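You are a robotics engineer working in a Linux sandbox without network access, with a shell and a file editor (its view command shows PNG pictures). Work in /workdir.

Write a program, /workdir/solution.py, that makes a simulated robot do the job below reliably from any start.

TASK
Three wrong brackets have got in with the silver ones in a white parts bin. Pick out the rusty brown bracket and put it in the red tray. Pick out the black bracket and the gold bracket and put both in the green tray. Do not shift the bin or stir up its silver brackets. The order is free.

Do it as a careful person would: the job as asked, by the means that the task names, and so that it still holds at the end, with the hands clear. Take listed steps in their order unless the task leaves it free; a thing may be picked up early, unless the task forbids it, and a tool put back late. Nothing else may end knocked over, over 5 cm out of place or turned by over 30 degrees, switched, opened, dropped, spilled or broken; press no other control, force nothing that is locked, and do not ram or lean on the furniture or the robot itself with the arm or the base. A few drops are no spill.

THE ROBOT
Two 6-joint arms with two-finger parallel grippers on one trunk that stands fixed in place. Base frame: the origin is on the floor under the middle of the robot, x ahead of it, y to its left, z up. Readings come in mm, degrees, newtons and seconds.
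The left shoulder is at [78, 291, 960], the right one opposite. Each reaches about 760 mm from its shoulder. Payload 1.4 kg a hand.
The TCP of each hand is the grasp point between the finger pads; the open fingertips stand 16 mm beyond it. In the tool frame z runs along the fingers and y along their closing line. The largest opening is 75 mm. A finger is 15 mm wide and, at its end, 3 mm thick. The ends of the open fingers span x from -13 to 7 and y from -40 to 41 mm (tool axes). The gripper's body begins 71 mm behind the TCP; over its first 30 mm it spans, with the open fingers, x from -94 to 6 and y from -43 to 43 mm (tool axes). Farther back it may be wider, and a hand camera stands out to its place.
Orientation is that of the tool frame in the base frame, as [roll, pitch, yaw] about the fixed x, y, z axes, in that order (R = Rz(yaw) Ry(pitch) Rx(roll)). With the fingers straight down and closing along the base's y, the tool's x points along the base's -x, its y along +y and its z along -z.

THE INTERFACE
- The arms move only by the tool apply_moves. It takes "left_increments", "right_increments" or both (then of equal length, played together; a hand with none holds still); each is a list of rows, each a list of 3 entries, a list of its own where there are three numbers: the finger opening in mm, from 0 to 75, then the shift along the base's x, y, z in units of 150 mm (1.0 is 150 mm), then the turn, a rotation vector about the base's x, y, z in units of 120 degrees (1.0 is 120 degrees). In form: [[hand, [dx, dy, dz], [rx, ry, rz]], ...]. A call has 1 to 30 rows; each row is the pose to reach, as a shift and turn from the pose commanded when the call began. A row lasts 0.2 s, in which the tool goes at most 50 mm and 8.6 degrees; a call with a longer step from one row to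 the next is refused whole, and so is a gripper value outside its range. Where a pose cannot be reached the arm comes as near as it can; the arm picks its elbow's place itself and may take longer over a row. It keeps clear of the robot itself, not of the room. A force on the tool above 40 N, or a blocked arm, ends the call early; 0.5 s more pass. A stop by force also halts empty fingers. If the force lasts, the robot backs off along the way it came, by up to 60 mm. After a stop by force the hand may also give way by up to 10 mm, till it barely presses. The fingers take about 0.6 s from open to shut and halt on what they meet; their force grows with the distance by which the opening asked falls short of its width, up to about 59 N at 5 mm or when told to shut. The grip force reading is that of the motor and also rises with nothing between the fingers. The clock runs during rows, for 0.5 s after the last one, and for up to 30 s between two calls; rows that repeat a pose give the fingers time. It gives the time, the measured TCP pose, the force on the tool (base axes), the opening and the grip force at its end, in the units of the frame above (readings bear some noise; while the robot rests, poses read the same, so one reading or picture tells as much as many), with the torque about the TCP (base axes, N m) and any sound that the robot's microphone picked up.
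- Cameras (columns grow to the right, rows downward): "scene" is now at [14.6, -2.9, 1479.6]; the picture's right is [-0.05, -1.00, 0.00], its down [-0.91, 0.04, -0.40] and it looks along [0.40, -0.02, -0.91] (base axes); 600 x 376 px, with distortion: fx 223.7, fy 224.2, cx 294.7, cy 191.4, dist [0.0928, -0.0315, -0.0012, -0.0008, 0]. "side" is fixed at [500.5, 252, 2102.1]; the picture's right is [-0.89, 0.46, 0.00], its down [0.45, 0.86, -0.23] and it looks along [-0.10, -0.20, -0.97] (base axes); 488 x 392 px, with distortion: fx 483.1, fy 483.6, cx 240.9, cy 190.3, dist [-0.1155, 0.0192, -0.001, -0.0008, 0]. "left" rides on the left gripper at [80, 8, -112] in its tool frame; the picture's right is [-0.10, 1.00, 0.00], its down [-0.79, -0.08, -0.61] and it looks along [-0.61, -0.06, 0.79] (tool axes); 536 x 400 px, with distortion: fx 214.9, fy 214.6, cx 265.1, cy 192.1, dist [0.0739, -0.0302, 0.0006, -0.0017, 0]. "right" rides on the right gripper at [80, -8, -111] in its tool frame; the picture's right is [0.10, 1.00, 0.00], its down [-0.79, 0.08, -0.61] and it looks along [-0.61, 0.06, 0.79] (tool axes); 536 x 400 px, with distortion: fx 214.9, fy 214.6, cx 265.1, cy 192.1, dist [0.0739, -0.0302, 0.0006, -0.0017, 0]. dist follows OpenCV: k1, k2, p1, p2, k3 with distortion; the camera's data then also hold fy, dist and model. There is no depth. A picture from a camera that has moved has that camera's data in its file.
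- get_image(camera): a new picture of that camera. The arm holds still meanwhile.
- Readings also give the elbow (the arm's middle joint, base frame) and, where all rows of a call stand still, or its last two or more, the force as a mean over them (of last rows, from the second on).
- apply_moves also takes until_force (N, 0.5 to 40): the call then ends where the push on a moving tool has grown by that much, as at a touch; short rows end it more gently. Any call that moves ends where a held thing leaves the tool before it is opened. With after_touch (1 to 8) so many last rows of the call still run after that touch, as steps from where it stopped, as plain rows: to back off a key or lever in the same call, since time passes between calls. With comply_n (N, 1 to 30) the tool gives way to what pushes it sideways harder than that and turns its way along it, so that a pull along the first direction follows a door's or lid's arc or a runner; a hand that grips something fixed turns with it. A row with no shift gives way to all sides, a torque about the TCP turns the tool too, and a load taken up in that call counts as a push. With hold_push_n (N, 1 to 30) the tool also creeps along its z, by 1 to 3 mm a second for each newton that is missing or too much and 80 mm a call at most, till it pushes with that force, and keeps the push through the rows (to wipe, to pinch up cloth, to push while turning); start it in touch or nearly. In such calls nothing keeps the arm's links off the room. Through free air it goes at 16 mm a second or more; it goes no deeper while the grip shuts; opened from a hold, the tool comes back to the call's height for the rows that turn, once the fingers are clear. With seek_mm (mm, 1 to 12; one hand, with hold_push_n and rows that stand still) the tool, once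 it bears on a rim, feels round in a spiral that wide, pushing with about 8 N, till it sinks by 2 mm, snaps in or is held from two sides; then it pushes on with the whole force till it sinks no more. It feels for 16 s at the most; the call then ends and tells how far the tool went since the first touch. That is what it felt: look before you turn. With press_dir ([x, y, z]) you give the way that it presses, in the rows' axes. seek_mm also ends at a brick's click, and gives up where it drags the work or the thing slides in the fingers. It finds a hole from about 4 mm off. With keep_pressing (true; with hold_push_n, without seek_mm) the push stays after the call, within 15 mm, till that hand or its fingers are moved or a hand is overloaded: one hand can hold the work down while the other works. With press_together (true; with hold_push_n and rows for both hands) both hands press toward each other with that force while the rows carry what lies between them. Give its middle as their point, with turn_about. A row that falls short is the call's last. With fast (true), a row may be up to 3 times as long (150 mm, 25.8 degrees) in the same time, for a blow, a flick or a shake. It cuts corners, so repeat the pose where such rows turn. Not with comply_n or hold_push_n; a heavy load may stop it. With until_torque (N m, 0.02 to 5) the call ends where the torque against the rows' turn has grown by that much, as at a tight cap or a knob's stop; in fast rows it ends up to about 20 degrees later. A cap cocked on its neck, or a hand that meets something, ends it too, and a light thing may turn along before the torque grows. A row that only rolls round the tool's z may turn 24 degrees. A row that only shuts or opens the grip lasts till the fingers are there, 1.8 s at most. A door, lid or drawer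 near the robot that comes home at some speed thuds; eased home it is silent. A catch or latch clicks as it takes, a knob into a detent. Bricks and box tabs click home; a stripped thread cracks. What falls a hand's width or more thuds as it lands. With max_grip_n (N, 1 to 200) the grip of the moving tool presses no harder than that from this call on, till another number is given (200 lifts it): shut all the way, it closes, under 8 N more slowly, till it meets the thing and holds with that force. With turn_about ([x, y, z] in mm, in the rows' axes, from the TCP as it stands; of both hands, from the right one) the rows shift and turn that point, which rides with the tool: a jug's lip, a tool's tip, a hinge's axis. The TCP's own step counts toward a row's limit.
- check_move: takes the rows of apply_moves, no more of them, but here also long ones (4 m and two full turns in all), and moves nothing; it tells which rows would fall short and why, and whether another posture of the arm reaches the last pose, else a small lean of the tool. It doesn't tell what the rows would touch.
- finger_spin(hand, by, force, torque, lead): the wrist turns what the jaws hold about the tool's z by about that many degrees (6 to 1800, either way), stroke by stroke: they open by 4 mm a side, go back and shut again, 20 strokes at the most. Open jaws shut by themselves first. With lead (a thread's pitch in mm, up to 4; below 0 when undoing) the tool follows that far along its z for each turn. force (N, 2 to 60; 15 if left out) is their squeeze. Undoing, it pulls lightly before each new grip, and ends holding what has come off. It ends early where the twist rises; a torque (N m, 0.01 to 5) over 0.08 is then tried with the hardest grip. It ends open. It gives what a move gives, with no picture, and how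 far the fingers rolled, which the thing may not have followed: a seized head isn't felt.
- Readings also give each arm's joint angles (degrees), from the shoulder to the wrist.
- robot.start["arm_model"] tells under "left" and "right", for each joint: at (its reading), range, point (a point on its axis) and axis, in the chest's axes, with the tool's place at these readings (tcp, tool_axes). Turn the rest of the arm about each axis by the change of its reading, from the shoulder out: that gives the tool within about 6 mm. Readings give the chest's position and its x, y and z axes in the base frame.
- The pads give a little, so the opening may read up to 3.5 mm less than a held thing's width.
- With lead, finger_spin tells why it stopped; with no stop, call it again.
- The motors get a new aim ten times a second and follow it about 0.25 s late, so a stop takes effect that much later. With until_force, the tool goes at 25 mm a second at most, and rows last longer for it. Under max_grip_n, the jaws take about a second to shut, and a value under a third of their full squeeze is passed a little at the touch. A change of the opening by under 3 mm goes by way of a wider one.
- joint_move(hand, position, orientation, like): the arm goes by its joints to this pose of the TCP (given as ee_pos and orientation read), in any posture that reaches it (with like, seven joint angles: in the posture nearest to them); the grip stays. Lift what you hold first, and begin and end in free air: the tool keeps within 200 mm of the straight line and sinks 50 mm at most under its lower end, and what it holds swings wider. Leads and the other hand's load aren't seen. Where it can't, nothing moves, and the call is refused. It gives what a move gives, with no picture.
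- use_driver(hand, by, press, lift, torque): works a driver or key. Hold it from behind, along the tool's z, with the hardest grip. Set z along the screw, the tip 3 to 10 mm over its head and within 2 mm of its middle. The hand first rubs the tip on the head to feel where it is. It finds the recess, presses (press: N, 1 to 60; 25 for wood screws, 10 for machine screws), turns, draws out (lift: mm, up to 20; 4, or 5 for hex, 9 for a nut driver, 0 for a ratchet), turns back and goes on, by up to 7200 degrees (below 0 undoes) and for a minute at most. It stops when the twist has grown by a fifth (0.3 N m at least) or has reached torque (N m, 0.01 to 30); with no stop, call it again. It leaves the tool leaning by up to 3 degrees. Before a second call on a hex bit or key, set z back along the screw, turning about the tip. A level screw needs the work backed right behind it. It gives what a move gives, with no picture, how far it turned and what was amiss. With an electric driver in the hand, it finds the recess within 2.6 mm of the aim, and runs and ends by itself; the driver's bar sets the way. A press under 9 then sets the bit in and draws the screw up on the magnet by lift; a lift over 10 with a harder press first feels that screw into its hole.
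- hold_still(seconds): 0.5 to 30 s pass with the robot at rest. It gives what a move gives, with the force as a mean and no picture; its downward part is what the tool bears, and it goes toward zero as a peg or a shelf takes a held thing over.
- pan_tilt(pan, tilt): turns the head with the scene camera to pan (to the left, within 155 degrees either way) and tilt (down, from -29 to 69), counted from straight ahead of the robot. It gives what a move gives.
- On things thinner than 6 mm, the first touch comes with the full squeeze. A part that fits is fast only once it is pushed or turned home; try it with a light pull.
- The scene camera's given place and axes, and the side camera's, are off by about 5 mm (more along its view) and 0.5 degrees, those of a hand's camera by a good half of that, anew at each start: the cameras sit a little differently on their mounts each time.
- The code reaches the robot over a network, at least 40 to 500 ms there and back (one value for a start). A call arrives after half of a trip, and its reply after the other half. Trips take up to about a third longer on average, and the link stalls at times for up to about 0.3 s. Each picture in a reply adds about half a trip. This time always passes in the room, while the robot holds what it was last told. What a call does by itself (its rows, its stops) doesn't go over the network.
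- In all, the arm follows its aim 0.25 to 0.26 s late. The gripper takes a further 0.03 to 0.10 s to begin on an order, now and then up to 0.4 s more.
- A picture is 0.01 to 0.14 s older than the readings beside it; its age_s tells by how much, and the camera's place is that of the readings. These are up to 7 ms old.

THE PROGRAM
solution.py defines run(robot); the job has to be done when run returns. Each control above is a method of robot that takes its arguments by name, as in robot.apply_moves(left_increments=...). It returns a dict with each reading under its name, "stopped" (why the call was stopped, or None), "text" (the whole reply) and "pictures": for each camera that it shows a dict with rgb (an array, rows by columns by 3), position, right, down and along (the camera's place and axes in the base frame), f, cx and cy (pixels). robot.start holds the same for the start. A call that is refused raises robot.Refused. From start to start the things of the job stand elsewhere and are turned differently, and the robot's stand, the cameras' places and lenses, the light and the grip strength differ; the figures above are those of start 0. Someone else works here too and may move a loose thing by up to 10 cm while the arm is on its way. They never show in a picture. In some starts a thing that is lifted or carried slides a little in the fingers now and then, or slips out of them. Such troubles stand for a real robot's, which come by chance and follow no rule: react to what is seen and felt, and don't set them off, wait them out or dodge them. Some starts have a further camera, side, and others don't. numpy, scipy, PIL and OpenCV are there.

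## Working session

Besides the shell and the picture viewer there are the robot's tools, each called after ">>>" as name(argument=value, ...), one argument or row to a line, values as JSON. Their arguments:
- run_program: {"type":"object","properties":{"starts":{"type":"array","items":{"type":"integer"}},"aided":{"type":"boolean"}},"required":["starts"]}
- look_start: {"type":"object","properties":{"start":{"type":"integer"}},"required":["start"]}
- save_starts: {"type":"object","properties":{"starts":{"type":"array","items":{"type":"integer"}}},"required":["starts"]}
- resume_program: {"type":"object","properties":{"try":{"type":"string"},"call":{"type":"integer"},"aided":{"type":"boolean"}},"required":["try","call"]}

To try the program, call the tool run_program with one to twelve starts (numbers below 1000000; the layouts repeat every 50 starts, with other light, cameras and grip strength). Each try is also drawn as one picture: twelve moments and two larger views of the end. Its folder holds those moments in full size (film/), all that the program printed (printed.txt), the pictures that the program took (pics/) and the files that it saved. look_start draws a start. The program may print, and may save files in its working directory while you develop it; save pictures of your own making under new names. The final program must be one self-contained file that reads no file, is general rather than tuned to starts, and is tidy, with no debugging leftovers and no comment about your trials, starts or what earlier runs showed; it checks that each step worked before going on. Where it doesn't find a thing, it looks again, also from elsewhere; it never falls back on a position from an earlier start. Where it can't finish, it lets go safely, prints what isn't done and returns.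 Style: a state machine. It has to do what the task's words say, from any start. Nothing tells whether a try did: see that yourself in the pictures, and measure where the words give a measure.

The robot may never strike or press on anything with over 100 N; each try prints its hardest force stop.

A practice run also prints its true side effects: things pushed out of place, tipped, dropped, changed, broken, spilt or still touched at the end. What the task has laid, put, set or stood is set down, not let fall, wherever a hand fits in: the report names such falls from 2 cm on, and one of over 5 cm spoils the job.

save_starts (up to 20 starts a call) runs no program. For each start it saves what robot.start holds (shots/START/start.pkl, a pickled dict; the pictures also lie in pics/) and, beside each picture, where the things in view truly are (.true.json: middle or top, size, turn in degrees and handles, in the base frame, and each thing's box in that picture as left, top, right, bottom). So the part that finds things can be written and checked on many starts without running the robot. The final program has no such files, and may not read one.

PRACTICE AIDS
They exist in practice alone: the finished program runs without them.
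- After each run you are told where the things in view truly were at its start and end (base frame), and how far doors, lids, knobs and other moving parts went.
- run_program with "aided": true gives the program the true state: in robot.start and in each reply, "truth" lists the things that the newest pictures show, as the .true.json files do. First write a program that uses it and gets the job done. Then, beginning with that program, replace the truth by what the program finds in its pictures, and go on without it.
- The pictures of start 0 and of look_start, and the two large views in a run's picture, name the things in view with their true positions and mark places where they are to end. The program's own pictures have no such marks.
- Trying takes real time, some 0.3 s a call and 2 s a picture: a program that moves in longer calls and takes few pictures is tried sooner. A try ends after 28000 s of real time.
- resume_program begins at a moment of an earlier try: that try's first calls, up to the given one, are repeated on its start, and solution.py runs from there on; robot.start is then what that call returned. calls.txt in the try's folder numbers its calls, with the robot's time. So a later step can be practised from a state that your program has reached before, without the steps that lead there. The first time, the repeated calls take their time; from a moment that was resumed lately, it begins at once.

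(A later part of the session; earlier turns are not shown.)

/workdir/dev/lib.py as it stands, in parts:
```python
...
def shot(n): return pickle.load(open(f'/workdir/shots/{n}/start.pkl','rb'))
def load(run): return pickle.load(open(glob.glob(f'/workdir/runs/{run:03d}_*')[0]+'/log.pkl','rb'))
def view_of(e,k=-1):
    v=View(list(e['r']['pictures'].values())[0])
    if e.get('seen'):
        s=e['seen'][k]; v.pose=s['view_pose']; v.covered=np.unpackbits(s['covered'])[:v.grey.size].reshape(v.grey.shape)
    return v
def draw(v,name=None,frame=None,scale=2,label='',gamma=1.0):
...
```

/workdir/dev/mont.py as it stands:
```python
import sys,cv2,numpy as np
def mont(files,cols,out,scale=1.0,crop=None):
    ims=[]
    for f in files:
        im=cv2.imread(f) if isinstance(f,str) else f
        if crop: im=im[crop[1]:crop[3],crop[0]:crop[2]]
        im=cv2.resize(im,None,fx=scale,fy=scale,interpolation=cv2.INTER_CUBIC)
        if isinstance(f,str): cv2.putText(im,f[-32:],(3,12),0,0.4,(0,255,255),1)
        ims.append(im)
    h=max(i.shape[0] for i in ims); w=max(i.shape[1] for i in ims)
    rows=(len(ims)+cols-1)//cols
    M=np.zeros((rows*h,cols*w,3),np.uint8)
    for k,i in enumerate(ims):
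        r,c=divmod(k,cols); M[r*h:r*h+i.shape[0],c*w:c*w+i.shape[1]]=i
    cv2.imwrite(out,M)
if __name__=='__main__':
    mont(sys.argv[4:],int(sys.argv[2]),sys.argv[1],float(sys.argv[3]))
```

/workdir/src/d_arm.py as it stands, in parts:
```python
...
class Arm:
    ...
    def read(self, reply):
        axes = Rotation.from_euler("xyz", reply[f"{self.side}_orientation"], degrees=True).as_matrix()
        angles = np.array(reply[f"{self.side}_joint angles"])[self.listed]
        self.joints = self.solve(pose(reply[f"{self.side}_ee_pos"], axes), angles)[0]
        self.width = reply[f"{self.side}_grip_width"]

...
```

>>> run_program(
  starts=[1,2,3,5,8,12,15,39],
  aided=true,
)

```text
start 1: the program ran to its end; ended at 143 s after 85 calls; force stops 0; side effects: none; picture: runs/010_start1/film.png
truly, at the start (base frame, mm): black bracket middle [426.0, 70.0, 824.0], turned 0.0 degrees; pass tray middle [466.0, 313.0, 794.0], turned -46.0 degrees; yellow zinc bracket middle [426.0, 43.0, 824.0], turned 0.0 degrees; rusty bracket middle [426.0, 97.0, 824.0], turned 0.0 degrees; reject tray middle [511.0, -165.0, 794.0], turned 83.0 degrees; steel bracket middle [474.0, 107.0, 824.0], turned -179.0 degrees; steel bracket middle [478.0, 91.0, 824.0], turned 177.0 degrees; white parts bin middle [450.0, 70.0, 813.0], turned -90.0 degrees; steel bracket middle [467.0, 62.0, 824.0], turned 117.0 degrees; steel bracket middle [475.0, 62.0, 827.0], turned 165.0 degrees; steel bracket middle [472.0, 51.0, 829.0], turned 153.0 degrees; steel bracket middle [485.0, 76.0, 826.0], turned -93.0 degrees; steel bracket middle [473.0, 48.0, 829.0], turned 153.0 degrees; steel bracket middle [492.0, 53.0, 831.0], turned 85.0 degrees; steel bracket middle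 [474.0, 31.0, 826.0], turned -13.0 degrees; steel bracket middle [621.0, 324.0, 784.0], turned -26.0 degrees
truly, at the end (base frame, mm): black bracket middle [480.0, 300.0, 788.0], turned -31.0 degrees; pass tray middle [466.0, 313.0, 794.0], turned -46.0 degrees; yellow zinc bracket middle [454.0, 325.0, 788.0], turned -14.0 degrees; rusty bracket middle [514.0, -164.0, 789.0], turned 15.0 degrees; reject tray middle [511.0, -165.0, 794.0], turned 83.0 degrees; steel bracket middle [474.0, 107.0, 824.0], turned -179.0 degrees; steel bracket middle [621.0, 390.0, 783.0], turned 8.0 degrees; steel bracket middle [474.0, 31.0, 826.0], turned -13.0 degrees; steel bracket middle [478.0, 91.0, 824.0], turned 177.0 degrees; steel bracket middle [621.0, 324.0, 784.0], turned -26.0 degrees; steel bracket middle [473.0, 48.0, 829.0], turned 153.0 degrees; steel bracket middle [472.0, 51.0, 829.0], turned 153.0 degrees; white parts bin middle [450.0, 70.0, 813.0], turned -90.0 degrees; steel bracket middle [485.0, 76.0, 826.0], turned -93.0 degrees; pocket tray middle [632.0, 530.0, 784.0], turned -90.0 degrees; steel bracket middle [467.0, 62.0, 824.0], turned 118.0 degrees
truly, parts that move: lamp button slides from 0 (shut) to 2 (open) mm: -0 at the start, -0 to -0 on the way, -0 at the end
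 0.14 -0.54]
[34 t=55.7] choose rusty right
[35 t=59.7] inspect black left
    37 bin q=0.85 moved [-23.80  -6.18   0.83] offset [-0.00  0.40  0.37  4.66  0.31  0.00]
    39 bin q=0.79 moved [-1.88 -2.42 -0.18] offset [-0.00  0.58  0.46  4.54 -0.04  0.01]
[40 t=70.0] pick black left
    42 bin q=0.85 moved [-1.98  2.67 -0.13] offset [-0.00  0.50  0.44  5.41  0.15 -0.25]
    44 bin q=0.85 moved [1.17 1.68 0.31] offset [-0.00  0.39  0.36  5.30  0.27 -0.28]
steer bin 11.0 [-0.32 -1.19  1.93 -0.10 -0.33 -0.31]
    46 bin q=0.81 moved [-0.26  0.34 -0.02] offset [-0.00  0.38  0.35  5.40  0.17 -0.28]
steer bin 0 [-1.08 -0.90 -0.15 -0.15  0.19 -0.19]
closed 13.6
lifted 13.6
[49 t=82.4] deliver black left
    50 green q=0.98 moved [-14.98   6.07   0.34] offset [-0.00  0.13  0.19  4.81 -0.58 -0.14]
    53 green q=0.89 moved [ 2.40 -1.63 -0.20] offset [-0.00  0.22  0.24  4.22 -0.72 -0.22]
steer green 36 [-0.31  3.24 -0.53  0.16 -0.65  0.16]
    55 green q=0.84 moved [-1.60 -0.81 -0.11] offset [-0.00  0.06  0.15  4.72 -0.52 -0.16]
set [0.02 2.17 0.35 0.09 0.26 0.25] 13.5
    59 green q=0.94 moved [-3.68  2.72  0.31] offset [-0.00  0.12  0.20  5.21 -0.57 -0.15]
[60 t=102.7] choose black left
[60 t=102.7] inspect gold left
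    62 bin q=0.89 moved [ 0.54 -0.99 -0.28] offset [-0.00  0.37  0.35  5.03  0.43 -0.32]
[63 t=108.0] pick gold left
    65 bin q=0.82 moved [-2.22 -0.20 -0.08] offset [ 0.00  0.48  0.43  5.36  0.30 -0.34]
    67 bin q=0.85 moved [-0.36 -0.49 -0.05] offset [ 0.00  0.48  0.43  5.38  0.22 -0.32]
steer bin 11.0 [-0.15  0.60 -0.56  0.05 -0.00 -0.10]
    69 bin q=0.84 moved [-0.14  0.41 -0.05] offset [ 0.00  0.48  0.43  5.49  0.25 -0.36]
steer bin 0 [ 0.28 -0.14  0.68 -0.00  0.04  0.15]
closed 13.4
lifted 13.4
[72 t=119.2] deliver gold left
    73 green q=0.77 moved [ 14.35 -11.04  -0.03] offset [ 0.00 -0.02  0.06  3.37 -2.82  0.25]
    76 green q=0.89 moved [-7.97  9.18 -0.70] offset [ 0.00  0.20  0.23  4.19 -0.64 -0.41]
steer green 36 [ 1.18 -2.54 -3.29  2.40  1.75  0.78]
    78 green q=0.82 moved [-2.07  5.63  0.06] offset [ 0.00  0.07  0.16  4.63  0.46 -0.73]
set [ 1.39 -2.25  1.82  1.02  0.33  0.19] 13.4
    82 green q=0.94 moved [-1.88 -4.06 -0.04] offset [ 0.00  0.08  0.17  4.80 -0.28 -0.60]
[83 t=137.2] choose gold left
[83 t=137.2] finish gold left
lags [(array([0.23, 0.72, 0.10, 0.21, 0.03, 0.24]), array([-0.18, -0.56, -0.40, -0.08, -0.28, -0.33])), (array([0.13, 0.46, 0.28, 0.13, 0.10, 0.26]), array([-0.08, -0.64, -0.28, -0.16, -0.24, -0.33]))]

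start 2: the program ran to its end; ended at 200 s after 99 calls; force stops 0; side effects: none; picture: runs/010_start2/film.png
truly, at the start (base frame, mm): black bracket middle [476.0, -30.0, 824.0], turned 0.0 degrees; pass tray middle [529.0, 153.0, 794.0], turned 12.0 degrees; yellow zinc bracket middle [476.0, -57.0, 824.0], turned 0.0 degrees; rusty bracket middle [476.0, -3.0, 824.0], turned 0.0 degrees; reject tray middle [491.0, -188.0, 794.0], turned 51.0 degrees; steel bracket middle [524.0, -69.0, 826.0], turned -13.0 degrees; steel bracket middle [523.0, -52.0, 829.0], turned 153.0 degrees; steel bracket middle [522.0, -49.0, 829.0], turned 153.0 degrees; steel bracket middle [517.0, -38.0, 824.0], turned 117.0 degrees; white parts bin middle [500.0, -30.0, 813.0], turned -90.0 degrees; steel bracket middle [525.0, -38.0, 827.0], turned 165.0 degrees; steel bracket middle [542.0, -47.0, 831.0], turned 85.0 degrees; steel bracket middle [535.0, -24.0, 826.0], turned -93.0 degrees; steel bracket middle [528.0, -9.0, 824.0], turned 177.0 degrees; steel bracket middle [524.0, 7.0, 824.0], turned -179.0 degrees
truly, at the end (base frame, mm): black bracket middle [508.0, 135.0, 788.0], turned -77.0 degrees; pass tray middle [528.0, 153.0, 794.0], turned 11.0 degrees; yellow zinc bracket middle [478.0, -15.0, 824.0], turned -39.0 degrees; rusty bracket middle [492.0, -186.0, 788.0], turned 12.0 degrees; reject tray middle [491.0, -188.0, 794.0], turned 51.0 degrees
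27 -1.08 -0.11] offset [-0.00  0.59  0.47  5.40 -0.90  0.45]
    48 bin q=0.83 moved [-1.04  0.02  0.13] offset [-0.00  0.54  0.45  5.44 -0.94  0.45]
steer bin 11.0 [-0.28  0.10 -2.19 -0.02  0.11 -0.27]
    50 bin q=0.78 moved [-0.09  0.62 -0.10] offset [-0.00  0.50  0.43  5.55 -0.87  0.40]
steer bin 0 [ 0.24 -0.35  0.07  0.22 -0.02  0.13]
closed 13.6
lifted 13.6
[53 t=104.8] deliver black left
    54 green q=0.77 moved [ 13.15 -73.08  -2.88] offset [ -0.00   1.76   0.81  -4.09 -12.06   3.97]
    57 green q=0.65 moved [-42.19  12.42   2.88] offset [ -0.00   0.42   0.25   1.22 -11.61   3.80]
steer green 36 [26.08 -2.25  8.19  2.41  3.67 -3.09]
    59 green q=0.66 moved [-88.95  -1.13   3.88] offset [ -0.00   0.76   0.87  15.56 -21.30   6.78]
steer green 36 [17.35  4.16 -6.25 -3.04 18.56 -3.10]
    61 green NOT MEASURED
    63 green NOT MEASURED
set [ 0.68 -1.31  2.93 -0.15 -0.48 -0.00] 13.6
    67 green q=0.71 moved [ 50.78 -97.86  -0.64] offset [ -0.00  -0.72  -0.41   1.59 -29.16   9.01]
[68 t=133.7] choose black left
[69 t=139.9] inspect gold right
    71 bin NOT MEASURED
[72 t=147.2] choose gold right
[72 t=147.2] inspect gold right
    74 bin NOT MEASURED
[75 t=151.7] choose gold right
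[75 t=151.7] inspect gold right
    77 bin q=0.88 moved [32.94  9.11  3.97] offset [-0.00 -0.10 -0.14 -1.74  0.12  0.11]
[78 t=156.6] pick gold right
    80 bin q=0.80 moved [ 0.31  1.58 -0.21] offset [-0.00 -0.12 -0.16 -1.92 -0.22  0.24]
    82 bin q=0.84 moved [ 0.01 -0.27 -0.04] offset [-0.00 -0.15 -0.18 -1.90 -0.36  0.28]
steer bin 11.0 [ 1.02  0.90  5.32  0.46 -0.31  0.09]
    84 bin q=0.83 moved [-0.40  0.19  0.04] offset [-0.00 -0.14 -0.17 -1.84 -0.33  0.26]
steer bin 11.0 [ 0.68 -0.10  2.15  0.10 -0.27  0.15]
    86 bin q=0.82 moved [-0.43 -0.17  0.07] offset [-0.00 -0.13 -0.16 -1.76 -0.32  0.25]
steer bin 0 [-0.09 -0.32  0.08 -0.28  0.29  0.00]
closed 13.6
lifted 13.6
[89 t=174.3] deliver gold right
    90 green NOT MEASURED
[91 t=178.8] drop gold right
dropped gold
    94 bin q=0.83 moved [ 1.32 -5.23 -0.08] offset [-0.00 -0.13 -0.15 -1.39  0.14  0.10]
    96 green q=0.80 moved [ 20.54 231.37  82.94] offset [ -0.00  -0.56  -0.37  -1.03 -10.34   4.02]
[97 t=191.0] choose gold right
[97 t=191.0] finish gold right
Not done: the gold bracket is not in the green tray.
lags [(array([0.24, 0.29, 0.23, 0.14, 0.33, 0.07]), array([-0.29, -0.66, -0.34, -0.25, -0.23, -0.33])), (array([0.12, 0.32, 0.25, 0.10, 0.22, 0.19]), array([-0.19, -0.45, -0.24, -0.22, -0.11, -0.33]))]

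start 3: the program ran to its end; ended at 210 s after 120 calls; force stops 0; side effects: none; picture: runs/010_start3/film.png
truly, at the start (base frame, mm): black bracket middle [426.0, 70.0, 824.0], turned 0.0 degrees; pass tray middle [439.0, 355.0, 794.0], turned 162.0 degrees; yellow zinc bracket middle [426.0, 43.0, 824.0], turned 0.0 degrees; rusty bracket middle [426.0, 97.0, 824.0], turned 0.0 degrees; reject tray middle [390.0, -174.0, 794.0], turned 156.0 degrees; steel bracket middle [474.0, 107.0, 824.0], turned -179.0 degrees; steel bracket middle [474.0, 31.0, 826.0], turned -13.0 degrees; steel bracket middle [477.0, 32.0, 824.0], turned -11.0 degrees; steel bracket middle [473.0, 48.0, 829.0], turned 153.0 degrees; steel bracket middle [472.0, 51.0, 829.0], turned 153.0 degrees; steel bracket middle [478.0, 91.0, 824.0], turned 177.0 degrees; steel bracket middle [467.0, 62.0, 824.0], turned 117.0 degrees; white parts bin middle [450.0, 70.0, 813.0], turned -90.0 degrees; steel bracket middle [475.0, 62.0, 827.0], turned 165.0 degrees; steel bracket middle [485.0, 76.0, 826.0], turned -93.0 degrees; steel bracket middle [492.0, 53.0, 831.0], turned 85.0 degrees
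truly, at the end (base frame, mm): black bracket middle [457.0, 350.0, 788.0], turned 7.0 degrees; pass tray middle [439.0, 355.0, 794.0], turned 162.0 degrees; yellow zinc bracket middle [420.0, 361.0, 788.0], turned 11.0 degrees; rusty bracket middle [391.0, -171.0, 788.0], turned 21.0 degrees; reject tray middle [390.0, -174.0, 794.0], turned 156.0 degrees; steel bracket middle [475.0, 107.0, 824.0], turned -179.0 degrees; steel bracket middle [479.0, 90.0, 824.0], turned 177.0 degrees; white parts bin middle [451.0, 69.0, 813.0], turned -90.0 degrees; steel bracket middle [621.0, 390.0, 783.0], turned 8.0 degrees; steel bracket middle [486.0, 76.0, 826.0], turned -93.0 degrees; steel bracket middle [469.0, 61.0, 824.0], turned 118.0 degrees; steel bracket middle [621.0, 324.0, 784.0], turned -26.0 degrees; steel bracket middle [476.0, 62.0, 827.0], turned 165.0 degrees; steel bracket middle [474.0, 50.0, 829.0], turned 153.0 degrees; steel bracket middle [474.0, 47.0, 829.0], turned 153.0 degrees; steel bracket middle [493.0, 52.0, 831.0], turned 86.0 degrees
truly, parts that move: lamp button slides from 0 (shut) to 2 (open) mm: -0 at the start, -0 to -0 on the way, -0 at the end
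0  0.52  0.32  3.21  0.73 -0.73]
steer bin 0 [ 0.20 -1.39  2.52 -0.17 -0.11 -0.25]
    74 bin q=0.64 moved [ 0.97 -0.81  0.36] offset [-0.00  0.49  0.30  3.01  0.61 -0.65]
steer bin 0 [ 0.67 -0.71  2.79 -0.33 -0.45 -0.35]
    76 bin q=0.57 moved [-0.76  0.26 -0.08] offset [-0.00  0.49  0.30  3.17  0.65 -0.70]
steer bin 0 [ 0.19  0.42  2.49  0.09 -0.04  0.01]
[78 t=135.3] choose gold left
[78 t=135.3] inspect gold left
    80 bin q=0.55 moved [  1.51 -40.17 -89.88] offset [-0.00  0.83  0.31 -2.08 -7.35 -0.88]
[81 t=139.4] pick gold left
    84 bin NOT MEASURED
    86 bin q=0.54 moved [-11.37  45.57  82.33] offset [-0.00  1.32  0.80  4.96  0.93 -4.45]
steer bin 11.0 [-46.54  -1.06  -3.18   9.91   9.73 -83.80]
    88 bin q=0.62 moved [ 16.28 -16.70   4.14] offset [-0.00  0.60  0.31  2.25 -1.32 -3.90]
steer bin 11.0 [ -5.99   4.30  11.82  -7.09  -1.27 -10.27]
    90 bin q=0.59 moved [9.27 0.39 1.10] offset [-0.00  0.57  0.27  1.24  0.27 -3.46]
steer bin 11.0 [  0.59   4.44   1.90  -2.70   0.93 -10.73]
    92 bin q=0.69 moved [-9.92  8.91 89.43] offset [-0.00  0.11  0.06  2.36  0.21 -3.70]
steer bin 11.0 [  9.59 -56.07   7.44  -5.09  -2.22 -99.89]
[94 t=163.9] choose gold left
[94 t=163.9] inspect gold left
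    97 bin q=0.85 moved [-0.74 -0.25  0.26] offset [-0.00  0.10  0.06  2.70 -0.08 -3.65]
[98 t=172.2] pick gold left
    100 bin q=0.80 moved [-0.33 -2.10 -0.31] offset [-0.00  0.08  0.06  2.77 -0.21 -3.63]
    102 bin q=0.83 moved [-0.45 -1.30  0.07] offset [-0.00  0.07  0.05  2.77 -0.39 -3.57]
steer bin 11.0 [-0.09  0.96  0.31 -0.07  0.14  0.12]
    104 bin q=0.80 moved [ 0.41 -0.31  0.13] offset [-0.00  0.11  0.07  2.63 -0.41 -3.53]
steer bin 0 [ 0.76  0.21  0.53 -0.16 -0.12 -0.18]
closed 13.3
lifted 13.3
[107 t=186.0] deliver gold left
    108 green q=0.91 moved [ 1.32  0.33 -3.38] offset [-0.00 -0.05 -0.05  2.62 -1.03 -3.30]
    111 green q=0.92 moved [ 1.51  1.88 -0.08] offset [-0.00 -0.01 -0.03  2.14 -0.65 -3.44]
steer green 36 [-0.72  0.09 -1.40  0.47 -0.13  0.06]
    113 green q=0.94 moved [-2.44  2.44 -0.10] offset [-0.00  0.01 -0.01  2.40  0.17 -3.73]
set [-0.27  0.14 -1.23  0.98  0.77 -0.01] 13.2
    117 green q=0.96 moved [ 0.19 -4.95 -0.27] offset [-0.00 -0.04 -0.05  2.53 -0.76 -3.56]
[118 t=204.9] choose gold left
[118 t=204.9] finish gold left
lags [(array([0.14, 0.62, 0.14, 0.25, 0.15, 0.13]), array([-0.25, -0.50, -0.54, -0.12, -0.26, -0.33])), (array([0.06, 0.39, 0.32, 0.19, 0.10, 0.30]), array([-0.15, -0.43, -0.35, -0.32, -0.21, -0.33]))]

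start 5: the program ran to its end; ended at 187 s after 111 calls; force stops 0; side effects: none; picture: runs/010_start5/film.png
truly, at the start (base frame, mm): black bracket middle [526.0, 20.0, 824.0], turned 0.0 degrees; pass tray middle [642.0, 174.0, 794.0], turned -35.0 degrees; yellow zinc bracket middle [526.0, -7.0, 824.0], turned 0.0 degrees; rusty bracket middle [526.0, 47.0, 824.0], turned 0.0 degrees; reject tray middle [448.0, -213.0, 794.0], turned -150.0 degrees; steel bracket middle [574.0, 57.0, 824.0], turned -179.0 degrees; white parts bin middle [550.0, 20.0, 813.0], turned -90.0 degrees; steel bracket middle [578.0, 41.0, 824.0], turned 177.0 degrees; steel bracket middle [567.0, 12.0, 824.0], turned 117.0 degrees; steel bracket middle [575.0, 12.0, 827.0], turned 165.0 degrees; steel bracket middle [585.0, 26.0, 826.0], turned -93.0 degrees; steel bracket middle [573.0, -2.0, 829.0], turned 153.0 degrees; steel bracket middle [574.0, -19.0, 826.0], turned -13.0 degrees; steel bracket middle [592.0, 3.0, 831.0], turned 85.0 degrees
truly, at the end (base frame, mm): black bracket middle [668.0, 161.0, 789.0], turned -15.0 degrees; pass tray middle [642.0, 174.0, 794.0], turned -35.0 degrees; yellow zinc bracket middle [633.0, 177.0, 788.0], turned 180.0 degrees; rusty bracket middle [451.0, -214.0, 788.0], turned 7.0 degrees; reject tray middle [448.0, -213.0, 794.0], turned -150.0 degrees
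truly, parts that move: right cupboard left door turns from 0 (shut) to 100 (open) degrees: 0 at the start, 0 to 0 on the way, 0 at the end; lamp button slides from 0 (shut) to 2 (open) mm: -0 at the start, -0 to -0 on the way, -0 at the end
ffset [ 0.00  0.02  0.04  0.92  1.62 -0.90]
steer bin 11.0 [-1.12  1.57 -1.57  0.15  0.35  0.05]
    67 bin q=0.84 moved [0.12 0.25 0.01] offset [ 0.00 -0.05 -0.00  0.90  1.64 -0.91]
steer bin 11.0 [-1.92  0.90 -2.33  0.29  0.25 -0.10]
    69 bin q=0.83 moved [ 0.41  0.89 -0.00] offset [ 0.00 -0.08 -0.01  0.99  1.65 -0.93]
steer bin 0 [-1.01 -0.74  0.09 -0.13  0.15  0.01]
closed 13.4
lifted 13.4
[72 t=121.5] deliver black left
    73 green q=0.77 moved [12.76 -4.45  2.04] offset [ 0.00  0.14  0.03 -1.66  0.92 -0.30]
    76 green q=0.65 moved [-13.33  -3.41  -0.25] offset [-0.00 -0.29 -0.10  0.63 -0.27  0.54]
steer green 36 [ 3.86  2.43  3.67 -0.88  2.25  0.22]
    78 green q=0.78 moved [ 4.09  7.87 -0.34] offset [-0.00 -0.01  0.00 -0.41  1.80 -0.85]
steer green 36 [-1.61 -1.06 -9.33  2.58 -0.43  0.37]
    80 green q=0.78 moved [-3.72  4.50 -0.30] offset [-0.00 -0.26 -0.09  0.71  1.88 -0.89]
steer green 36 [ 1.54 -5.09  3.77  0.11  0.37  0.15]
    82 green q=0.80 moved [ 4.88 -0.21  0.33] offset [ 0.00  0.01  0.01 -0.45  2.07 -1.05]
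steer green 36 [-3.86 -0.25 -7.21  0.13  0.01 -0.52]
    84 green q=0.83 moved [ 1.15 -0.23 -0.09] offset [ 0.00  0.01 -0.00 -0.89  2.18 -1.13]
set [ 2.23  0.03  5.05  0.08 -0.83  0.17] 13.4
    88 green q=0.85 moved [-2.16  3.08 -0.10] offset [ 0.00 -0.16 -0.06  0.19  2.27 -1.21]
[89 t=145.7] choose black left
[89 t=145.7] inspect gold left
    91 bin q=0.93 moved [ 1.29 -1.32 -0.30] offset [ 0.00 -0.17 -0.06  0.58  2.03 -1.11]
[92 t=151.2] pick gold left
    94 bin q=0.78 moved [-2.16  1.21  0.24] offset [ 0.00  0.08  0.08  0.85  1.72 -1.03]
    96 bin q=0.83 moved [-0.60  0.11 -0.26] offset [ 0.00  0.03  0.06  1.07  1.72 -1.09]
steer bin 11.0 [-0.61 -0.47 -0.36  0.16  0.34  0.01]
    98 bin q=0.76 moved [1.69 0.55 0.62] offset [ 0.00  0.04  0.06  0.87  1.52 -0.96]
steer bin 0 [-0.46 -0.21 -0.01 -0.32 -0.22 -0.55]
closed 13.5
lifted 13.5
[101 t=165.1] deliver gold left
    102 green NOT MEASURED
[103 t=168.8] drop gold left
dropped gold
    106 bin q=0.91 moved [ 1.34 -2.32 -0.53] offset [ 0.00 -0.14 -0.05  0.52  1.99 -1.14]
    108 green q=0.86 moved [ 0.01 -0.84  0.12] offset [ 0.00 -0.15 -0.07  0.10  2.11 -1.24]
[109 t=179.0] choose gold left
[109 t=179.0] finish gold left
Not done: the gold bracket is not in the green tray.
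lags [(array([0.18, 0.49, 0.39, 0.02, 0.22, 0.38]), array([-0.05, -0.81, -0.07, -0.28, -0.14, -0.33])), (array([0.10, 0.57, 0.05, 0.31, 0.13, 0.12]), array([-0.36, -0.48, -0.31, -0.13, -0.23, -0.33]))]

start 8: the program ran to its end; ended at 154 s after 86 calls; force stops 0; side effects: none; picture: runs/010_start8/film.png
truly, at the start (base frame, mm): black bracket middle [526.0, 20.0, 824.0], turned 0.0 degrees; pass tray middle [471.0, 257.0, 794.0], turned 136.0 degrees; yellow zinc bracket middle [526.0, -7.0, 824.0], turned 0.0 degrees; rusty bracket middle [526.0, 47.0, 824.0], turned 0.0 degrees; reject tray middle [474.0, -217.0, 794.0], turned -113.0 degrees; steel bracket middle [574.0, 57.0, 824.0], turned -179.0 degrees; white parts bin middle [550.0, 20.0, 813.0], turned -90.0 degrees; steel bracket middle [574.0, -19.0, 826.0], turned -13.0 degrees; steel bracket middle [573.0, -2.0, 829.0], turned 153.0 degrees; steel bracket middle [567.0, 12.0, 824.0], turned 117.0 degrees; steel bracket middle [578.0, 41.0, 824.0], turned 177.0 degrees; steel bracket middle [575.0, 12.0, 827.0], turned 165.0 degrees; steel bracket middle [585.0, 26.0, 826.0], turned -93.0 degrees; steel bracket middle [592.0, 3.0, 831.0], turned 85.0 degrees
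truly, at the end (base frame, mm): black bracket middle [485.0, 243.0, 788.0], turned -21.0 degrees; pass tray middle [471.0, 257.0, 794.0], turned 136.0 degrees; yellow zinc bracket middle [457.0, 267.0, 788.0], turned -32.0 degrees; rusty bracket middle [478.0, -215.0, 788.0], turned 12.0 degrees; reject tray middle [474.0, -217.0, 794.0], turned -113.0 degrees
truly, parts that move: right cupboard left door turns from 0 (shut) to 100 (open) degrees: 0 at the start, 0 to 0 on the way, 0 at the end
39 bin q=0.88 moved [ 1.55 -0.42  0.06] offset [ 0.00  0.07  0.08  1.43  2.90 -0.91]
    41 bin q=0.84 moved [0.81 2.20 0.19] offset [ 0.00 -0.01  0.04  1.56  2.88 -0.94]
steer bin 11.0 [-1.34 -0.49 -2.36  0.01  0.41 -0.04]
    43 bin q=0.81 moved [0.25 0.69 0.08] offset [ 0.00  0.03  0.06  1.60  2.86 -0.93]
steer bin 0 [-0.54  0.06 -0.05  0.14  0.11  0.00]
closed 13.5
lifted 13.5
[46 t=85.1] deliver black left
    47 green q=0.95 moved [-11.70  15.13  -1.05] offset [ 0.00 -0.11 -0.01  1.78  2.07 -0.78]
    50 green q=0.90 moved [ 7.13 -1.42 -0.70] offset [ 0.00 -0.15 -0.06  0.98  2.29 -0.94]
steer green 36 [-3.94  2.21  0.76  0.29 -0.76  0.66]
    52 green q=0.90 moved [ 0.52 -0.60  0.02] offset [ 0.00 -0.17 -0.08  0.82  2.25 -0.94]
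steer green 36 [ 0.50 -0.60  1.46 -0.04 -0.30 -0.06]
    54 green q=0.87 moved [-1.18  0.68  0.03] offset [ 0.00 -0.19 -0.08  1.03  2.39 -0.96]
set [-0.41 -0.59  0.39  0.19  0.27 -0.10] 13.4
    58 green q=0.84 moved [-2.95 -9.16  0.32] offset [ 0.00 -0.33 -0.15  1.59 -0.01 -0.52]
[59 t=106.5] choose black left
[59 t=106.5] inspect gold left
    61 bin q=0.88 moved [-2.35 -2.42 -0.83] offset [ 0.00  0.00  0.03  1.60  2.72 -1.47]
[62 t=111.8] pick gold left
    64 bin q=0.76 moved [3.22 0.42 0.35] offset [ 0.00  0.16  0.10  1.29  2.64 -1.33]
    66 bin q=0.77 moved [0.14 0.85 0.08] offset [ 0.00  0.07  0.05  1.36  2.59 -1.35]
steer bin 11.0 [-0.70 -0.94  1.42  0.09 -0.14 -0.24]
    68 bin q=0.78 moved [-0.47 -0.73  0.07] offset [ 0.00  0.06  0.05  1.41  2.44 -1.30]
steer bin 0 [-0.87  0.60 -0.06 -0.22  0.15 -0.10]
closed 13.4
lifted 13.4
[71 t=124.8] deliver gold left
    72 green q=0.95 moved [-5.34 12.61 -0.28] offset [-0.00 -0.15 -0.06  2.08  2.36 -1.28]
    75 green q=0.89 moved [ 7.25 -5.10 -0.28] offset [-0.00 -0.10 -0.04  1.23  1.59 -1.21]
steer green 36 [-3.10  2.88  1.42 -0.80 -1.05 -0.13]
    77 green q=0.90 moved [ 0.84 -1.34 -0.31] offset [-0.00 -0.13 -0.06  1.01  1.69 -1.29]
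steer green 36 [ 1.34  1.61  1.00  0.14 -0.42  0.23]
    79 green q=0.87 moved [ 0.27  1.05 -0.09] offset [-0.00 -0.14 -0.07  0.91  1.76 -1.34]
set [-0.80 -2.00 -1.29 -0.04 -0.13 -0.02] 13.4
    83 green q=0.98 moved [-2.30  5.06  0.17] offset [-0.00 -0.14 -0.07  1.17  2.59 -1.49]
[84 t=147.7] choose gold left
[84 t=147.7] finish gold left
lags [(array([ 0.17,  0.79, -0.01,  0.39,  0.21,  0.34]), array([-0.18, -0.38, -0.82, -0.02, -0.25, -0.33])), (array([0.14, 0.64, 0.03, 0.32, 0.22, 0.23]), array([-0.12, -0.55, -0.54, -0.23, -0.26, -0.33]))]

start 12: the program ran to its end; ended at 158 s after 99 calls; force stops 0; side effects: none; picture: runs/010_start12/film.png
truly, at the start (base frame, mm): black bracket middle [426.0, 70.0, 824.0], turned 0.0 degrees; pass tray middle [423.0, 289.0, 794.0], turned 112.0 degrees; yellow zinc bracket middle [426.0, 43.0, 824.0], turned 0.0 degrees; rusty bracket middle [426.0, 97.0, 824.0], turned 0.0 degrees; reject tray middle [493.0, -125.0, 794.0], turned 21.0 degrees; steel bracket middle [474.0, 107.0, 824.0], turned -179.0 degrees; steel bracket middle [478.0, 91.0, 824.0], turned 177.0 degrees; white parts bin middle [450.0, 70.0, 813.0], turned -90.0 degrees; steel bracket middle [467.0, 62.0, 824.0], turned 117.0 degrees; steel bracket middle [475.0, 62.0, 827.0], turned 165.0 degrees; steel bracket middle [485.0, 76.0, 826.0], turned -93.0 degrees; steel bracket middle [473.0, 48.0, 829.0], turned 153.0 degrees; steel bracket middle [474.0, 31.0, 826.0], turned -13.0 degrees; steel bracket middle [492.0, 53.0, 831.0], turned 85.0 degrees; steel bracket middle [621.0, 324.0, 784.0], turned -26.0 degrees; steel bracket middle [675.0, 250.0, 784.0], turned -85.0 degrees
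truly, at the end (base frame, mm): black bracket middle [432.0, 274.0, 788.0], turned 0.0 degrees; pass tray middle [423.0, 289.0, 794.0], turned 112.0 degrees; yellow zinc bracket middle [417.0, 307.0, 788.0], turned 16.0 degrees; rusty bracket middle [493.0, -127.0, 788.0], turned 20.0 degrees; reject tray middle [493.0, -125.0, 794.0], turned 21.0 degrees; steel bracket middle [474.0, 107.0, 824.0], turned -179.0 degrees; steel bracket middle [477.0, 91.0, 824.0], turned 177.0 degrees; white parts bin middle [450.0, 70.0, 813.0], turned -90.0 degrees; steel bracket middle [485.0, 76.0, 826.0], turned -93.0 degrees; steel bracket middle [467.0, 62.0, 824.0], turned 118.0 degrees; steel bracket middle [475.0, 62.0, 827.0], turned 165.0 degrees; steel bracket middle [472.0, 51.0, 829.0], turned 153.0 degrees; steel bracket middle [473.0, 48.0, 829.0], turned 153.0 degrees; steel bracket middle [492.0, 53.0, 831.0], turned 86.0 degrees; steel bracket middle [621.0, 324.0, 784.0], turned -26.0 degrees; steel bracket middle [621.0, 390.0, 783.0], turned 8.0 degrees
fset [ 0.00 -0.02 -0.00  0.66 -0.38  0.35]
steer bin 11.0 [-2.49  1.40 -4.81  0.37  0.49  0.08]
    54 bin q=0.83 moved [0.85 1.53 0.22] offset [ 0.00  0.02  0.03  0.68 -0.36  0.35]
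steer bin 11.0 [-1.60 -0.29 -0.91  0.05  0.41  0.03]
    56 bin q=0.79 moved [0.69 0.18 0.09] offset [ 0.00 -0.02 -0.00  0.58 -0.46  0.39]
steer bin 0 [ 1.47 -1.21  2.89 -0.13 -0.40 -0.02]
    58 bin q=0.78 moved [-1.05 -0.50 -0.09] offset [ 0.00 -0.03 -0.00  0.71 -0.38  0.35]
steer bin 0 [ 0.19  1.07 -1.74  0.18  0.25  0.09]
closed 13.5
lifted 13.5
[61 t=94.8] deliver black left
    62 green q=0.89 moved [-12.35 -13.68  -5.05] offset [-0.00 -0.49 -0.43  1.77 -0.54  0.58]
    65 green q=0.85 moved [15.84  0.95 -0.58] offset [-0.00  0.01 -0.11 -0.74  0.25  0.32]
steer green 36 [-8.53  1.15 -2.75  0.83 -1.75  0.40]
    67 green q=0.81 moved [ 2.09  6.70 -0.18] offset [-0.00 -0.00 -0.13 -1.01  1.48 -0.12]
steer green 36 [-1.11 -2.68 -0.15  1.08 -0.18  0.43]
    69 green q=0.79 moved [-7.66 -5.46  0.35] offset [-0.00 -0.08 -0.15  0.29  0.14  0.38]
set [ 3.29  1.75 -0.66 -1.26  1.14 -0.13] 13.0
    73 green q=0.98 moved [0.77 6.32 0.42] offset [-0.00 -0.09 -0.17 -0.16  1.11  0.38]
[74 t=115.9] choose black left
[74 t=115.9] inspect gold left
    76 bin q=0.86 moved [-2.05  4.70  0.30] offset [-0.00  0.05 -0.03  1.39  0.48  0.51]
[77 t=121.2] pick gold left
    79 bin q=0.79 moved [ 3.72 -5.25 -0.03] offset [-0.00  0.03 -0.06  0.91 -0.36  0.87]
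    81 bin q=0.79 moved [ 0.19  0.79 -0.02] offset [-0.00  0.06 -0.04  0.86 -0.19  0.83]
steer bin 11.0 [-0.52  0.33 -0.35  0.10  0.00  0.08]
    83 bin q=0.77 moved [0.18 0.02 0.01] offset [-0.00  0.08 -0.03  0.85 -0.16  0.82]
steer bin 0 [-0.20 -0.00  0.29  0.04  0.01  0.05]
closed 13.5
lifted 13.4
[86 t=134.4] deliver gold left
    87 green q=0.83 moved [ -7.31 -14.59   0.44] offset [-0.00 -0.67 -0.70  2.48 -1.21  1.58]
    90 green q=0.86 moved [ 6.77  6.32 -0.15] offset [-0.00 -0.05 -0.31 -0.24  0.53  1.39]
steer green 36 [-0.19 -0.43 -4.25  1.79 -1.65  0.70]
    92 green q=0.87 moved [-2.42  0.14  0.32] offset [-0.00 -0.01 -0.27  0.12  0.32  1.43]
set [ 0.38 -0.53 -0.56 -0.31  0.60 -0.28] 13.3
    96 green q=0.97 moved [4.59 5.25 0.15] offset [-0.00 -0.06 -0.31 -0.45  1.39  1.43]
[97 t=152.5] choose gold left
[97 t=152.5] finish gold left
lags [(array([0.24, 0.64, 0.33, 0.00, 0.29, 0.30]), array([-0.05, -0.68, -0.34, -0.22, -0.09, -0.33])), (array([0.10, 0.61, 0.39, 0.16, 0.12, 0.20]), array([-0.18, -0.35, -0.46, -0.26, -0.11, -0.33]))]

start 15: the program ran to its end; ended at 140 s after 90 calls; force stops 0; side effects: none; picture: runs/010_start15/film.png
truly, at the start (base frame, mm): black bracket middle [476.0, 70.0, 824.0], turned 0.0 degrees; pass tray middle [563.0, 270.0, 794.0], turned 68.0 degrees; yellow zinc bracket middle [476.0, 43.0, 824.0], turned 0.0 degrees; rusty bracket middle [476.0, 97.0, 824.0], turned 0.0 degrees; reject tray middle [453.0, -74.0, 794.0], turned -115.0 degrees; steel bracket middle [524.0, 107.0, 824.0], turned -179.0 degrees; white parts bin middle [500.0, 70.0, 813.0], turned -90.0 degrees; steel bracket middle [528.0, 91.0, 824.0], turned 177.0 degrees; steel bracket middle [517.0, 62.0, 824.0], turned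 117.0 degrees; steel bracket middle [525.0, 62.0, 827.0], turned 165.0 degrees; steel bracket middle [522.0, 51.0, 829.0], turned 153.0 degrees; steel bracket middle [523.0, 48.0, 829.0], turned 153.0 degrees; steel bracket middle [535.0, 76.0, 826.0], turned -93.0 degrees; steel bracket middle [524.0, 31.0, 826.0], turned -13.0 degrees; steel bracket middle [542.0, 53.0, 831.0], turned 85.0 degrees
truly, at the end (base frame, mm): black bracket middle [557.0, 252.0, 788.0], turned -20.0 degrees; pass tray middle [563.0, 270.0, 794.0], turned 68.0 degrees; yellow zinc bracket middle [569.0, 290.0, 788.0], turned -1.0 degrees; rusty bracket middle [455.0, -75.0, 788.0], turned -46.0 degrees; reject tray middle [453.0, -74.0, 794.0], turned -115.0 degrees; steel bracket middle [524.0, 107.0, 824.0], turned -179.0 degrees; steel bracket middle [528.0, 90.0, 824.0], turned 177.0 degrees; white parts bin middle [500.0, 70.0, 813.0], turned -90.0 degrees
-0.00  0.09  0.16  3.90  0.08 -0.58]
steer bin 0 [ 0.30 -0.40  0.53 -0.03 -0.17  0.01]
closed 13.3
lifted 13.3
[44 t=71.2] deliver black left
    46 green q=0.87 moved [-11.36   7.27  -0.14] offset [-0.00  0.06  0.14  3.57  0.43 -0.77]
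    49 green q=0.85 moved [ 9.59 -6.77 -0.19] offset [-0.00  0.08  0.10  2.00 -0.63 -0.55]
steer green 36 [-4.20  3.50  0.36 -1.16 -1.40 -0.10]
    51 green q=0.83 moved [-0.46 -2.65 -0.12] offset [-0.00  0.05  0.09  2.13 -0.69 -0.52]
steer green 36 [ 0.25  3.08 -0.31  0.05  0.19  0.15]
    53 green q=0.80 moved [-3.64  0.06  0.19] offset [-0.00 -0.03  0.07  2.89 -0.74 -0.43]
set [ 1.22  0.20  2.25 -0.01  0.70  0.14] 13.3
    57 green q=0.76 moved [ 5.92 -1.26  0.34] offset [-0.00  0.27  0.23  1.75 -0.82 -0.33]
[58 t=91.6] choose black left
[58 t=91.6] inspect gold left
    60 bin q=0.85 moved [ 0.79 -2.07 -0.10] offset [-0.00  0.14  0.21  3.39  0.13 -0.49]
[61 t=96.6] pick gold left
    63 bin q=0.82 moved [-1.04  1.28  0.11] offset [-0.00  0.18  0.24  3.68 -0.06 -0.48]
    65 bin q=0.85 moved [-0.41  1.59 -0.02] offset [-0.00  0.15  0.23  3.90  0.00 -0.55]
steer bin 11.0 [ 0.12 -1.82  2.00  0.12 -0.12 -0.09]
    67 bin q=0.85 moved [0.06 0.55 0.04] offset [-0.00  0.23  0.28  3.93  0.04 -0.56]
steer bin 11.0 [-0.49 -1.47 -1.24 -0.13  0.08 -0.16]
    69 bin q=0.83 moved [ 0.71 -0.79  0.09] offset [-0.00  0.22  0.27  3.78 -0.04 -0.51]
steer bin 11.0 [-0.20 -0.39 -0.27 -0.12 -0.11 -0.06]
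    71 bin q=0.83 moved [-0.65  0.50 -0.09] offset [-0.00  0.13  0.22  3.98 -0.01 -0.57]
steer bin 0 [ 1.46 -0.21  3.43 -0.12 -0.38  0.13]
    73 bin q=0.81 moved [-0.20 -1.60 -0.08] offset [-0.00  0.14  0.23  3.85  0.03 -0.55]
steer bin 0 [ 0.56  0.65 -0.20  0.01 -0.28 -0.18]
closed 13.6
lifted 13.6
[76 t=114.1] deliver gold left
    78 green q=0.80 moved [-9.45  9.80 -0.14] offset [-0.00  0.08  0.17  3.43  0.42 -0.77]
    81 green q=0.84 moved [ 5.11 -6.32  0.07] offset [-0.00  0.10  0.16  2.63 -0.91 -0.28]
steer green 36 [-1.43  2.96  0.28 -1.27 -0.73 -0.37]
    83 green q=0.83 moved [-2.83 -1.73 -0.14] offset [-0.00 -0.06  0.10  3.28 -0.87 -0.30]
set [-0.47  2.54  0.90  0.27  0.63  0.28] 13.6
    87 green q=0.78 moved [ 7.93 -1.13  0.43] offset [-0.00  0.31  0.29  1.55 -0.75 -0.30]
[88 t=134.1] choose gold left
[88 t=134.1] finish gold left
lags [(array([0.14, 0.59, 0.12, 0.13, 0.16, 0.29]), array([-0.14, -0.54, -0.28, -0.16, -0.20, -0.33])), (array([0.18, 0.58, 0.50, 0.19, 0.40, 0.39]), array([-0.12, -0.80, -0.40, -0.38, -0.32, -0.33]))]

start 39: the program ran to its end; ended at 160 s after 93 calls; force stops 0; side effects: none; picture: runs/010_start39/film.png
truly, at the start (base frame, mm): black bracket middle [315.0, -287.0, 824.0], turned -45.0 degrees; pass tray middle [429.0, -90.0, 794.0], turned 68.0 degrees; yellow zinc bracket middle [296.0, -306.0, 824.0], turned -45.0 degrees; rusty bracket middle [335.0, -268.0, 824.0], turned -45.0 degrees; reject tray middle [209.0, -499.0, 794.0], turned -16.0 degrees; steel bracket middle [322.0, -349.0, 826.0], turned -58.0 degrees; steel bracket middle [333.0, -336.0, 829.0], turned 108.0 degrees; steel bracket middle [335.0, -334.0, 829.0], turned 108.0 degrees; steel bracket middle [325.0, -350.0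, 824.0], turned -56.0 degrees; steel bracket middle [339.0, -322.0, 824.0], turned 72.0 degrees; steel bracket middle [345.0, -327.0, 827.0], turned 120.0 degrees; steel bracket middle [350.0, -346.0, 831.0], turned 40.0 degrees; steel bracket middle [362.0, -324.0, 826.0], turned -138.0 degrees; white parts bin middle [332.0, -304.0, 813.0], turned -135.0 degrees; steel bracket middle [367.0, -309.0, 824.0], turned 132.0 degrees; steel bracket middle [376.0, -295.0, 824.0], turned 136.0 degrees
truly, at the end (base frame, mm): black bracket middle [421.0, -107.0, 788.0], turned 44.0 degrees; pass tray middle [429.0, -90.0, 794.0], turned 68.0 degrees; yellow zinc bracket middle [437.0, -72.0, 788.0], turned 47.0 degrees; rusty bracket middle [210.0, -498.0, 788.0], turned -58.0 degrees; reject tray middle [209.0, -499.0, 794.0], turned -16.0 degrees; steel bracket middle [322.0, -349.0, 826.0], turned -58.0 degrees; steel bracket middle [325.0, -350.0, 824.0], turned -56.0 degrees; steel bracket middle [333.0, -336.0, 829.0], turned 108.0 degrees; steel bracket middle [335.0, -333.0, 829.0], turned 108.0 degrees; steel bracket middle [350.0, -346.0, 831.0], turned 41.0 degrees; steel bracket middle [345.0, -327.0, 827.0], turned 120.0 degrees; steel bracket middle [339.0, -322.0, 824.0], turned 73.0 degrees; steel bracket middle [362.0, -324.0, 826.0], turned -138.0 degrees; white parts bin middle [332.0, -304.0, 813.0], turned -135.0 degrees; steel bracket middle [367.0, -309.0, 824.0], turned 132.0 degrees; steel bracket middle [376.0, -295.0, 824.0], turned 136.0 degrees
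truly, parts that move: lamp head turns from -30 (shut) to 45 (open) degrees: 45 at the start, 45 to 45 on the way, 45 at the end; lamp button slides from 0 (shut) to 2 (open) mm: -0 at the start, -0 to -0 on the way, -0 at the end
black right
    44 bin q=0.84 moved [14.93 -1.93 -0.41] offset [-0.00 -0.37 -0.29  1.32 -0.14  0.26]
[45 t=75.6] pick black right
    47 bin q=0.79 moved [-0.76  1.63  0.19] offset [-0.00 -0.33 -0.25  1.68 -0.43  0.23]
    49 bin q=0.78 moved [-0.34 -0.08  0.10] offset [-0.00 -0.35 -0.27  1.77 -0.40  0.19]
steer bin 11.0 [-0.18 -0.23 -0.33 -0.18  0.07 -0.05]
    51 bin q=0.75 moved [ 0.28 -1.61 -0.18] offset [-0.00 -0.33 -0.25  1.78 -0.34  0.18]
steer bin 0 [-0.66 -0.03  0.54 -0.23  0.37 -0.05]
closed 13.2
lifted 13.2
[54 t=88.8] deliver black right
    55 green q=0.74 moved [ 3.40 11.64  1.02] offset [-0.00 -0.41 -0.31  1.39 -0.01  0.11]
    58 green q=0.84 moved [ 2.72  1.85 -0.39] offset [-0.00 -0.05 -0.11  0.15 -0.11 -0.01]
steer green 36 [-0.74 -0.23 -3.02  0.31 -0.51  0.45]
    60 green q=0.80 moved [ 1.95 -4.14  0.02] offset [-0.00 -0.04 -0.11  0.13  1.16 -0.45]
set [-1.40 -0.24 -1.57 -1.39 -0.52  0.06] 13.2
    65 green q=0.97 moved [-1.43  2.88  0.03] offset [-0.00 -0.14 -0.16  0.13  0.05 -0.24]
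[66 t=109.6] choose black right
[66 t=109.6] inspect gold right
    68 bin q=0.79 moved [-0.57  1.54  0.44] offset [-0.00 -0.26 -0.24  1.30 -0.55 -0.25]
[69 t=116.5] pick gold right
    71 bin q=0.77 moved [ 0.63 -0.63  0.34] offset [-0.00 -0.31 -0.31  1.67 -0.40 -0.40]
    73 bin q=0.74 moved [ 0.76  0.78 -0.32] offset [-0.00 -0.26 -0.25  1.46 -0.79 -0.24]
steer bin 11.0 [-0.54  1.16 -1.91  0.70 -0.02  0.47]
    75 bin q=0.76 moved [-0.41  1.42  0.15] offset [-0.00 -0.26 -0.25  1.51 -0.91 -0.22]
steer bin 0 [ 0.09 -0.12  0.04  0.35  0.39 -0.17]
closed 13.4
lifted 13.4
[78 t=129.4] deliver gold right
    79 green q=0.81 moved [ 1.70 -0.77 -0.24] offset [-0.00 -0.65 -0.49  1.17  0.13 -0.43]
    82 green q=0.83 moved [-5.11 -1.59  0.25] offset [-0.00 -0.12 -0.18  1.00 -0.17 -0.39]
steer green 36 [ 2.44 -0.65 -5.72 -0.09  0.94 -0.48]
    84 green q=0.83 moved [-0.60  2.14  0.29] offset [-0.00 -0.03 -0.12  0.90 -0.26 -0.38]
steer green 36 [ 0.15 -3.41 -4.01 -0.33  0.27 -0.52]
    86 green q=0.75 moved [ 0.21 -0.06 -0.14] offset [-0.00 -0.08 -0.15  0.84 -0.11 -0.43]
set [ 0.90 -0.26  1.48 -0.06 -0.14 -0.05] 13.4
    90 green q=0.82 moved [ 5.39 -3.04  0.34] offset [ 0.00 -0.35 -0.31  0.61  0.31 -0.51]
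[91 t=152.1] choose gold right
[91 t=152.1] finish gold right
lags [(array([0.18, 0.80, 0.44, 0.24, 0.40, 0.36]), array([-0.18, -0.70, -0.50, -0.38, -0.28, -0.33])), (array([0.22, 0.44, 0.20, 0.08, 0.22, 0.41]), array([-0.09, -0.65, -0.23, -0.09, -0.05, -0.33]))]
```

```bash
cd /workdir; python - <<'E'
s=open('dev/lib.py').read()
s=s.replace("def load(run): return pickle.load(open(glob.glob(f'/workdir/runs/{run:03d}_*')[0]+'/log.pkl','rb'))","def load(run,start=None): return pickle.load(open(glob.glob(f'/workdir/runs/{run:03d}_start{\"*\" if start is None else start}')[0]+'/log.pkl','rb'))")
open('dev/lib.py','w').write(s)
E
cat > dev/show.py <<'E'
from lib import *
# show.py run:start:i,i,i ...
ims=[]
for a in sys.argv[3:]:
    run,st,idx=a.split(':'); L=load(int(run),int(st))
    for i in idx.split(','):
        e=L[int(i)]; s=(e.get('seen') or [dict(name=None,frame=None)])[-1]
        ims.append(draw(view_of(e),s['name'] if s['frame'] is not None else None,s['frame'],2,f"{st}:{i}",gamma=.8))
mont(ims,int(sys.argv[1]),'/workdir/view/a.png',float(sys.argv[2]))
E
python dev/show.py 3 .55 10:2:54,57,71 10:3:66,72,74,76,80 10:5:73,102 10:1:73 10:12:87; sed -n '/inspect gold/,/^\[78/p' runs/010_start3/printed.txt | head -24
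```

```text
[61 t=108.6] inspect gold left
    63 bin q=0.66 moved [ 9.77 -7.32 89.81] offset [-0.00  0.88  0.47  0.67  0.67 -0.10]
bin axes differ from truth
bin axes differ from truth
bin axes differ from truth
[64 t=114.8] pick gold left
    66 bin q=0.60 moved [-14.35   3.90  -0.51] offset [-0.00  0.66  0.40  3.10  0.11 -0.51]
    68 bin q=0.65 moved [ 1.17  2.56 -0.31] offset [-0.00  0.70  0.42  2.96  0.77 -0.65]
steer bin 11.0 [ 0.92 -0.65  0.02  0.50 -0.36  0.70]
    70 bin q=0.59 moved [-0.18  1.52 -0.20] offset [-0.00  0.51  0.31  3.31  0.75 -0.76]
steer bin 0 [-0.13 -1.48  2.56  0.03 -0.17  0.13]
    72 bin q=0.64 moved [0.24 0.14 0.08] offset [-0.00  0.52  0.32  3.21  0.73 -0.73]
steer bin 0 [ 0.20 -1.39  2.52 -0.17 -0.11 -0.25]
    74 bin q=0.64 moved [ 0.97 -0.81  0.36] offset [-0.00  0.49  0.30  3.01  0.61 -0.65]
steer bin 0 [ 0.67 -0.71  2.79 -0.33 -0.45 -0.35]
    76 bin q=0.57 moved [-0.76  0.26 -0.08] offset [-0.00  0.49  0.30  3.17  0.65 -0.70]
steer bin 0 [ 0.19  0.42  2.49  0.09 -0.04  0.01]
[78 t=135.3] choose gold left
[78 t=135.3] inspect gold left
    80 bin q=0.55 moved [  1.51 -40.17 -89.88] offset [-0.00  0.83  0.31 -2.08 -7.35 -0.88]
[81 t=139.4] pick gold left
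    84 bin NOT MEASURED
    86 bin q=0.54 moved [-11.37  45.57  82.33] offset [-0.00  1.32  0.80  4.96  0.93 -4.45]
steer bin 11.0 [-46.54  -1.06  -3.18   9.91   9.73 -83.80]
```

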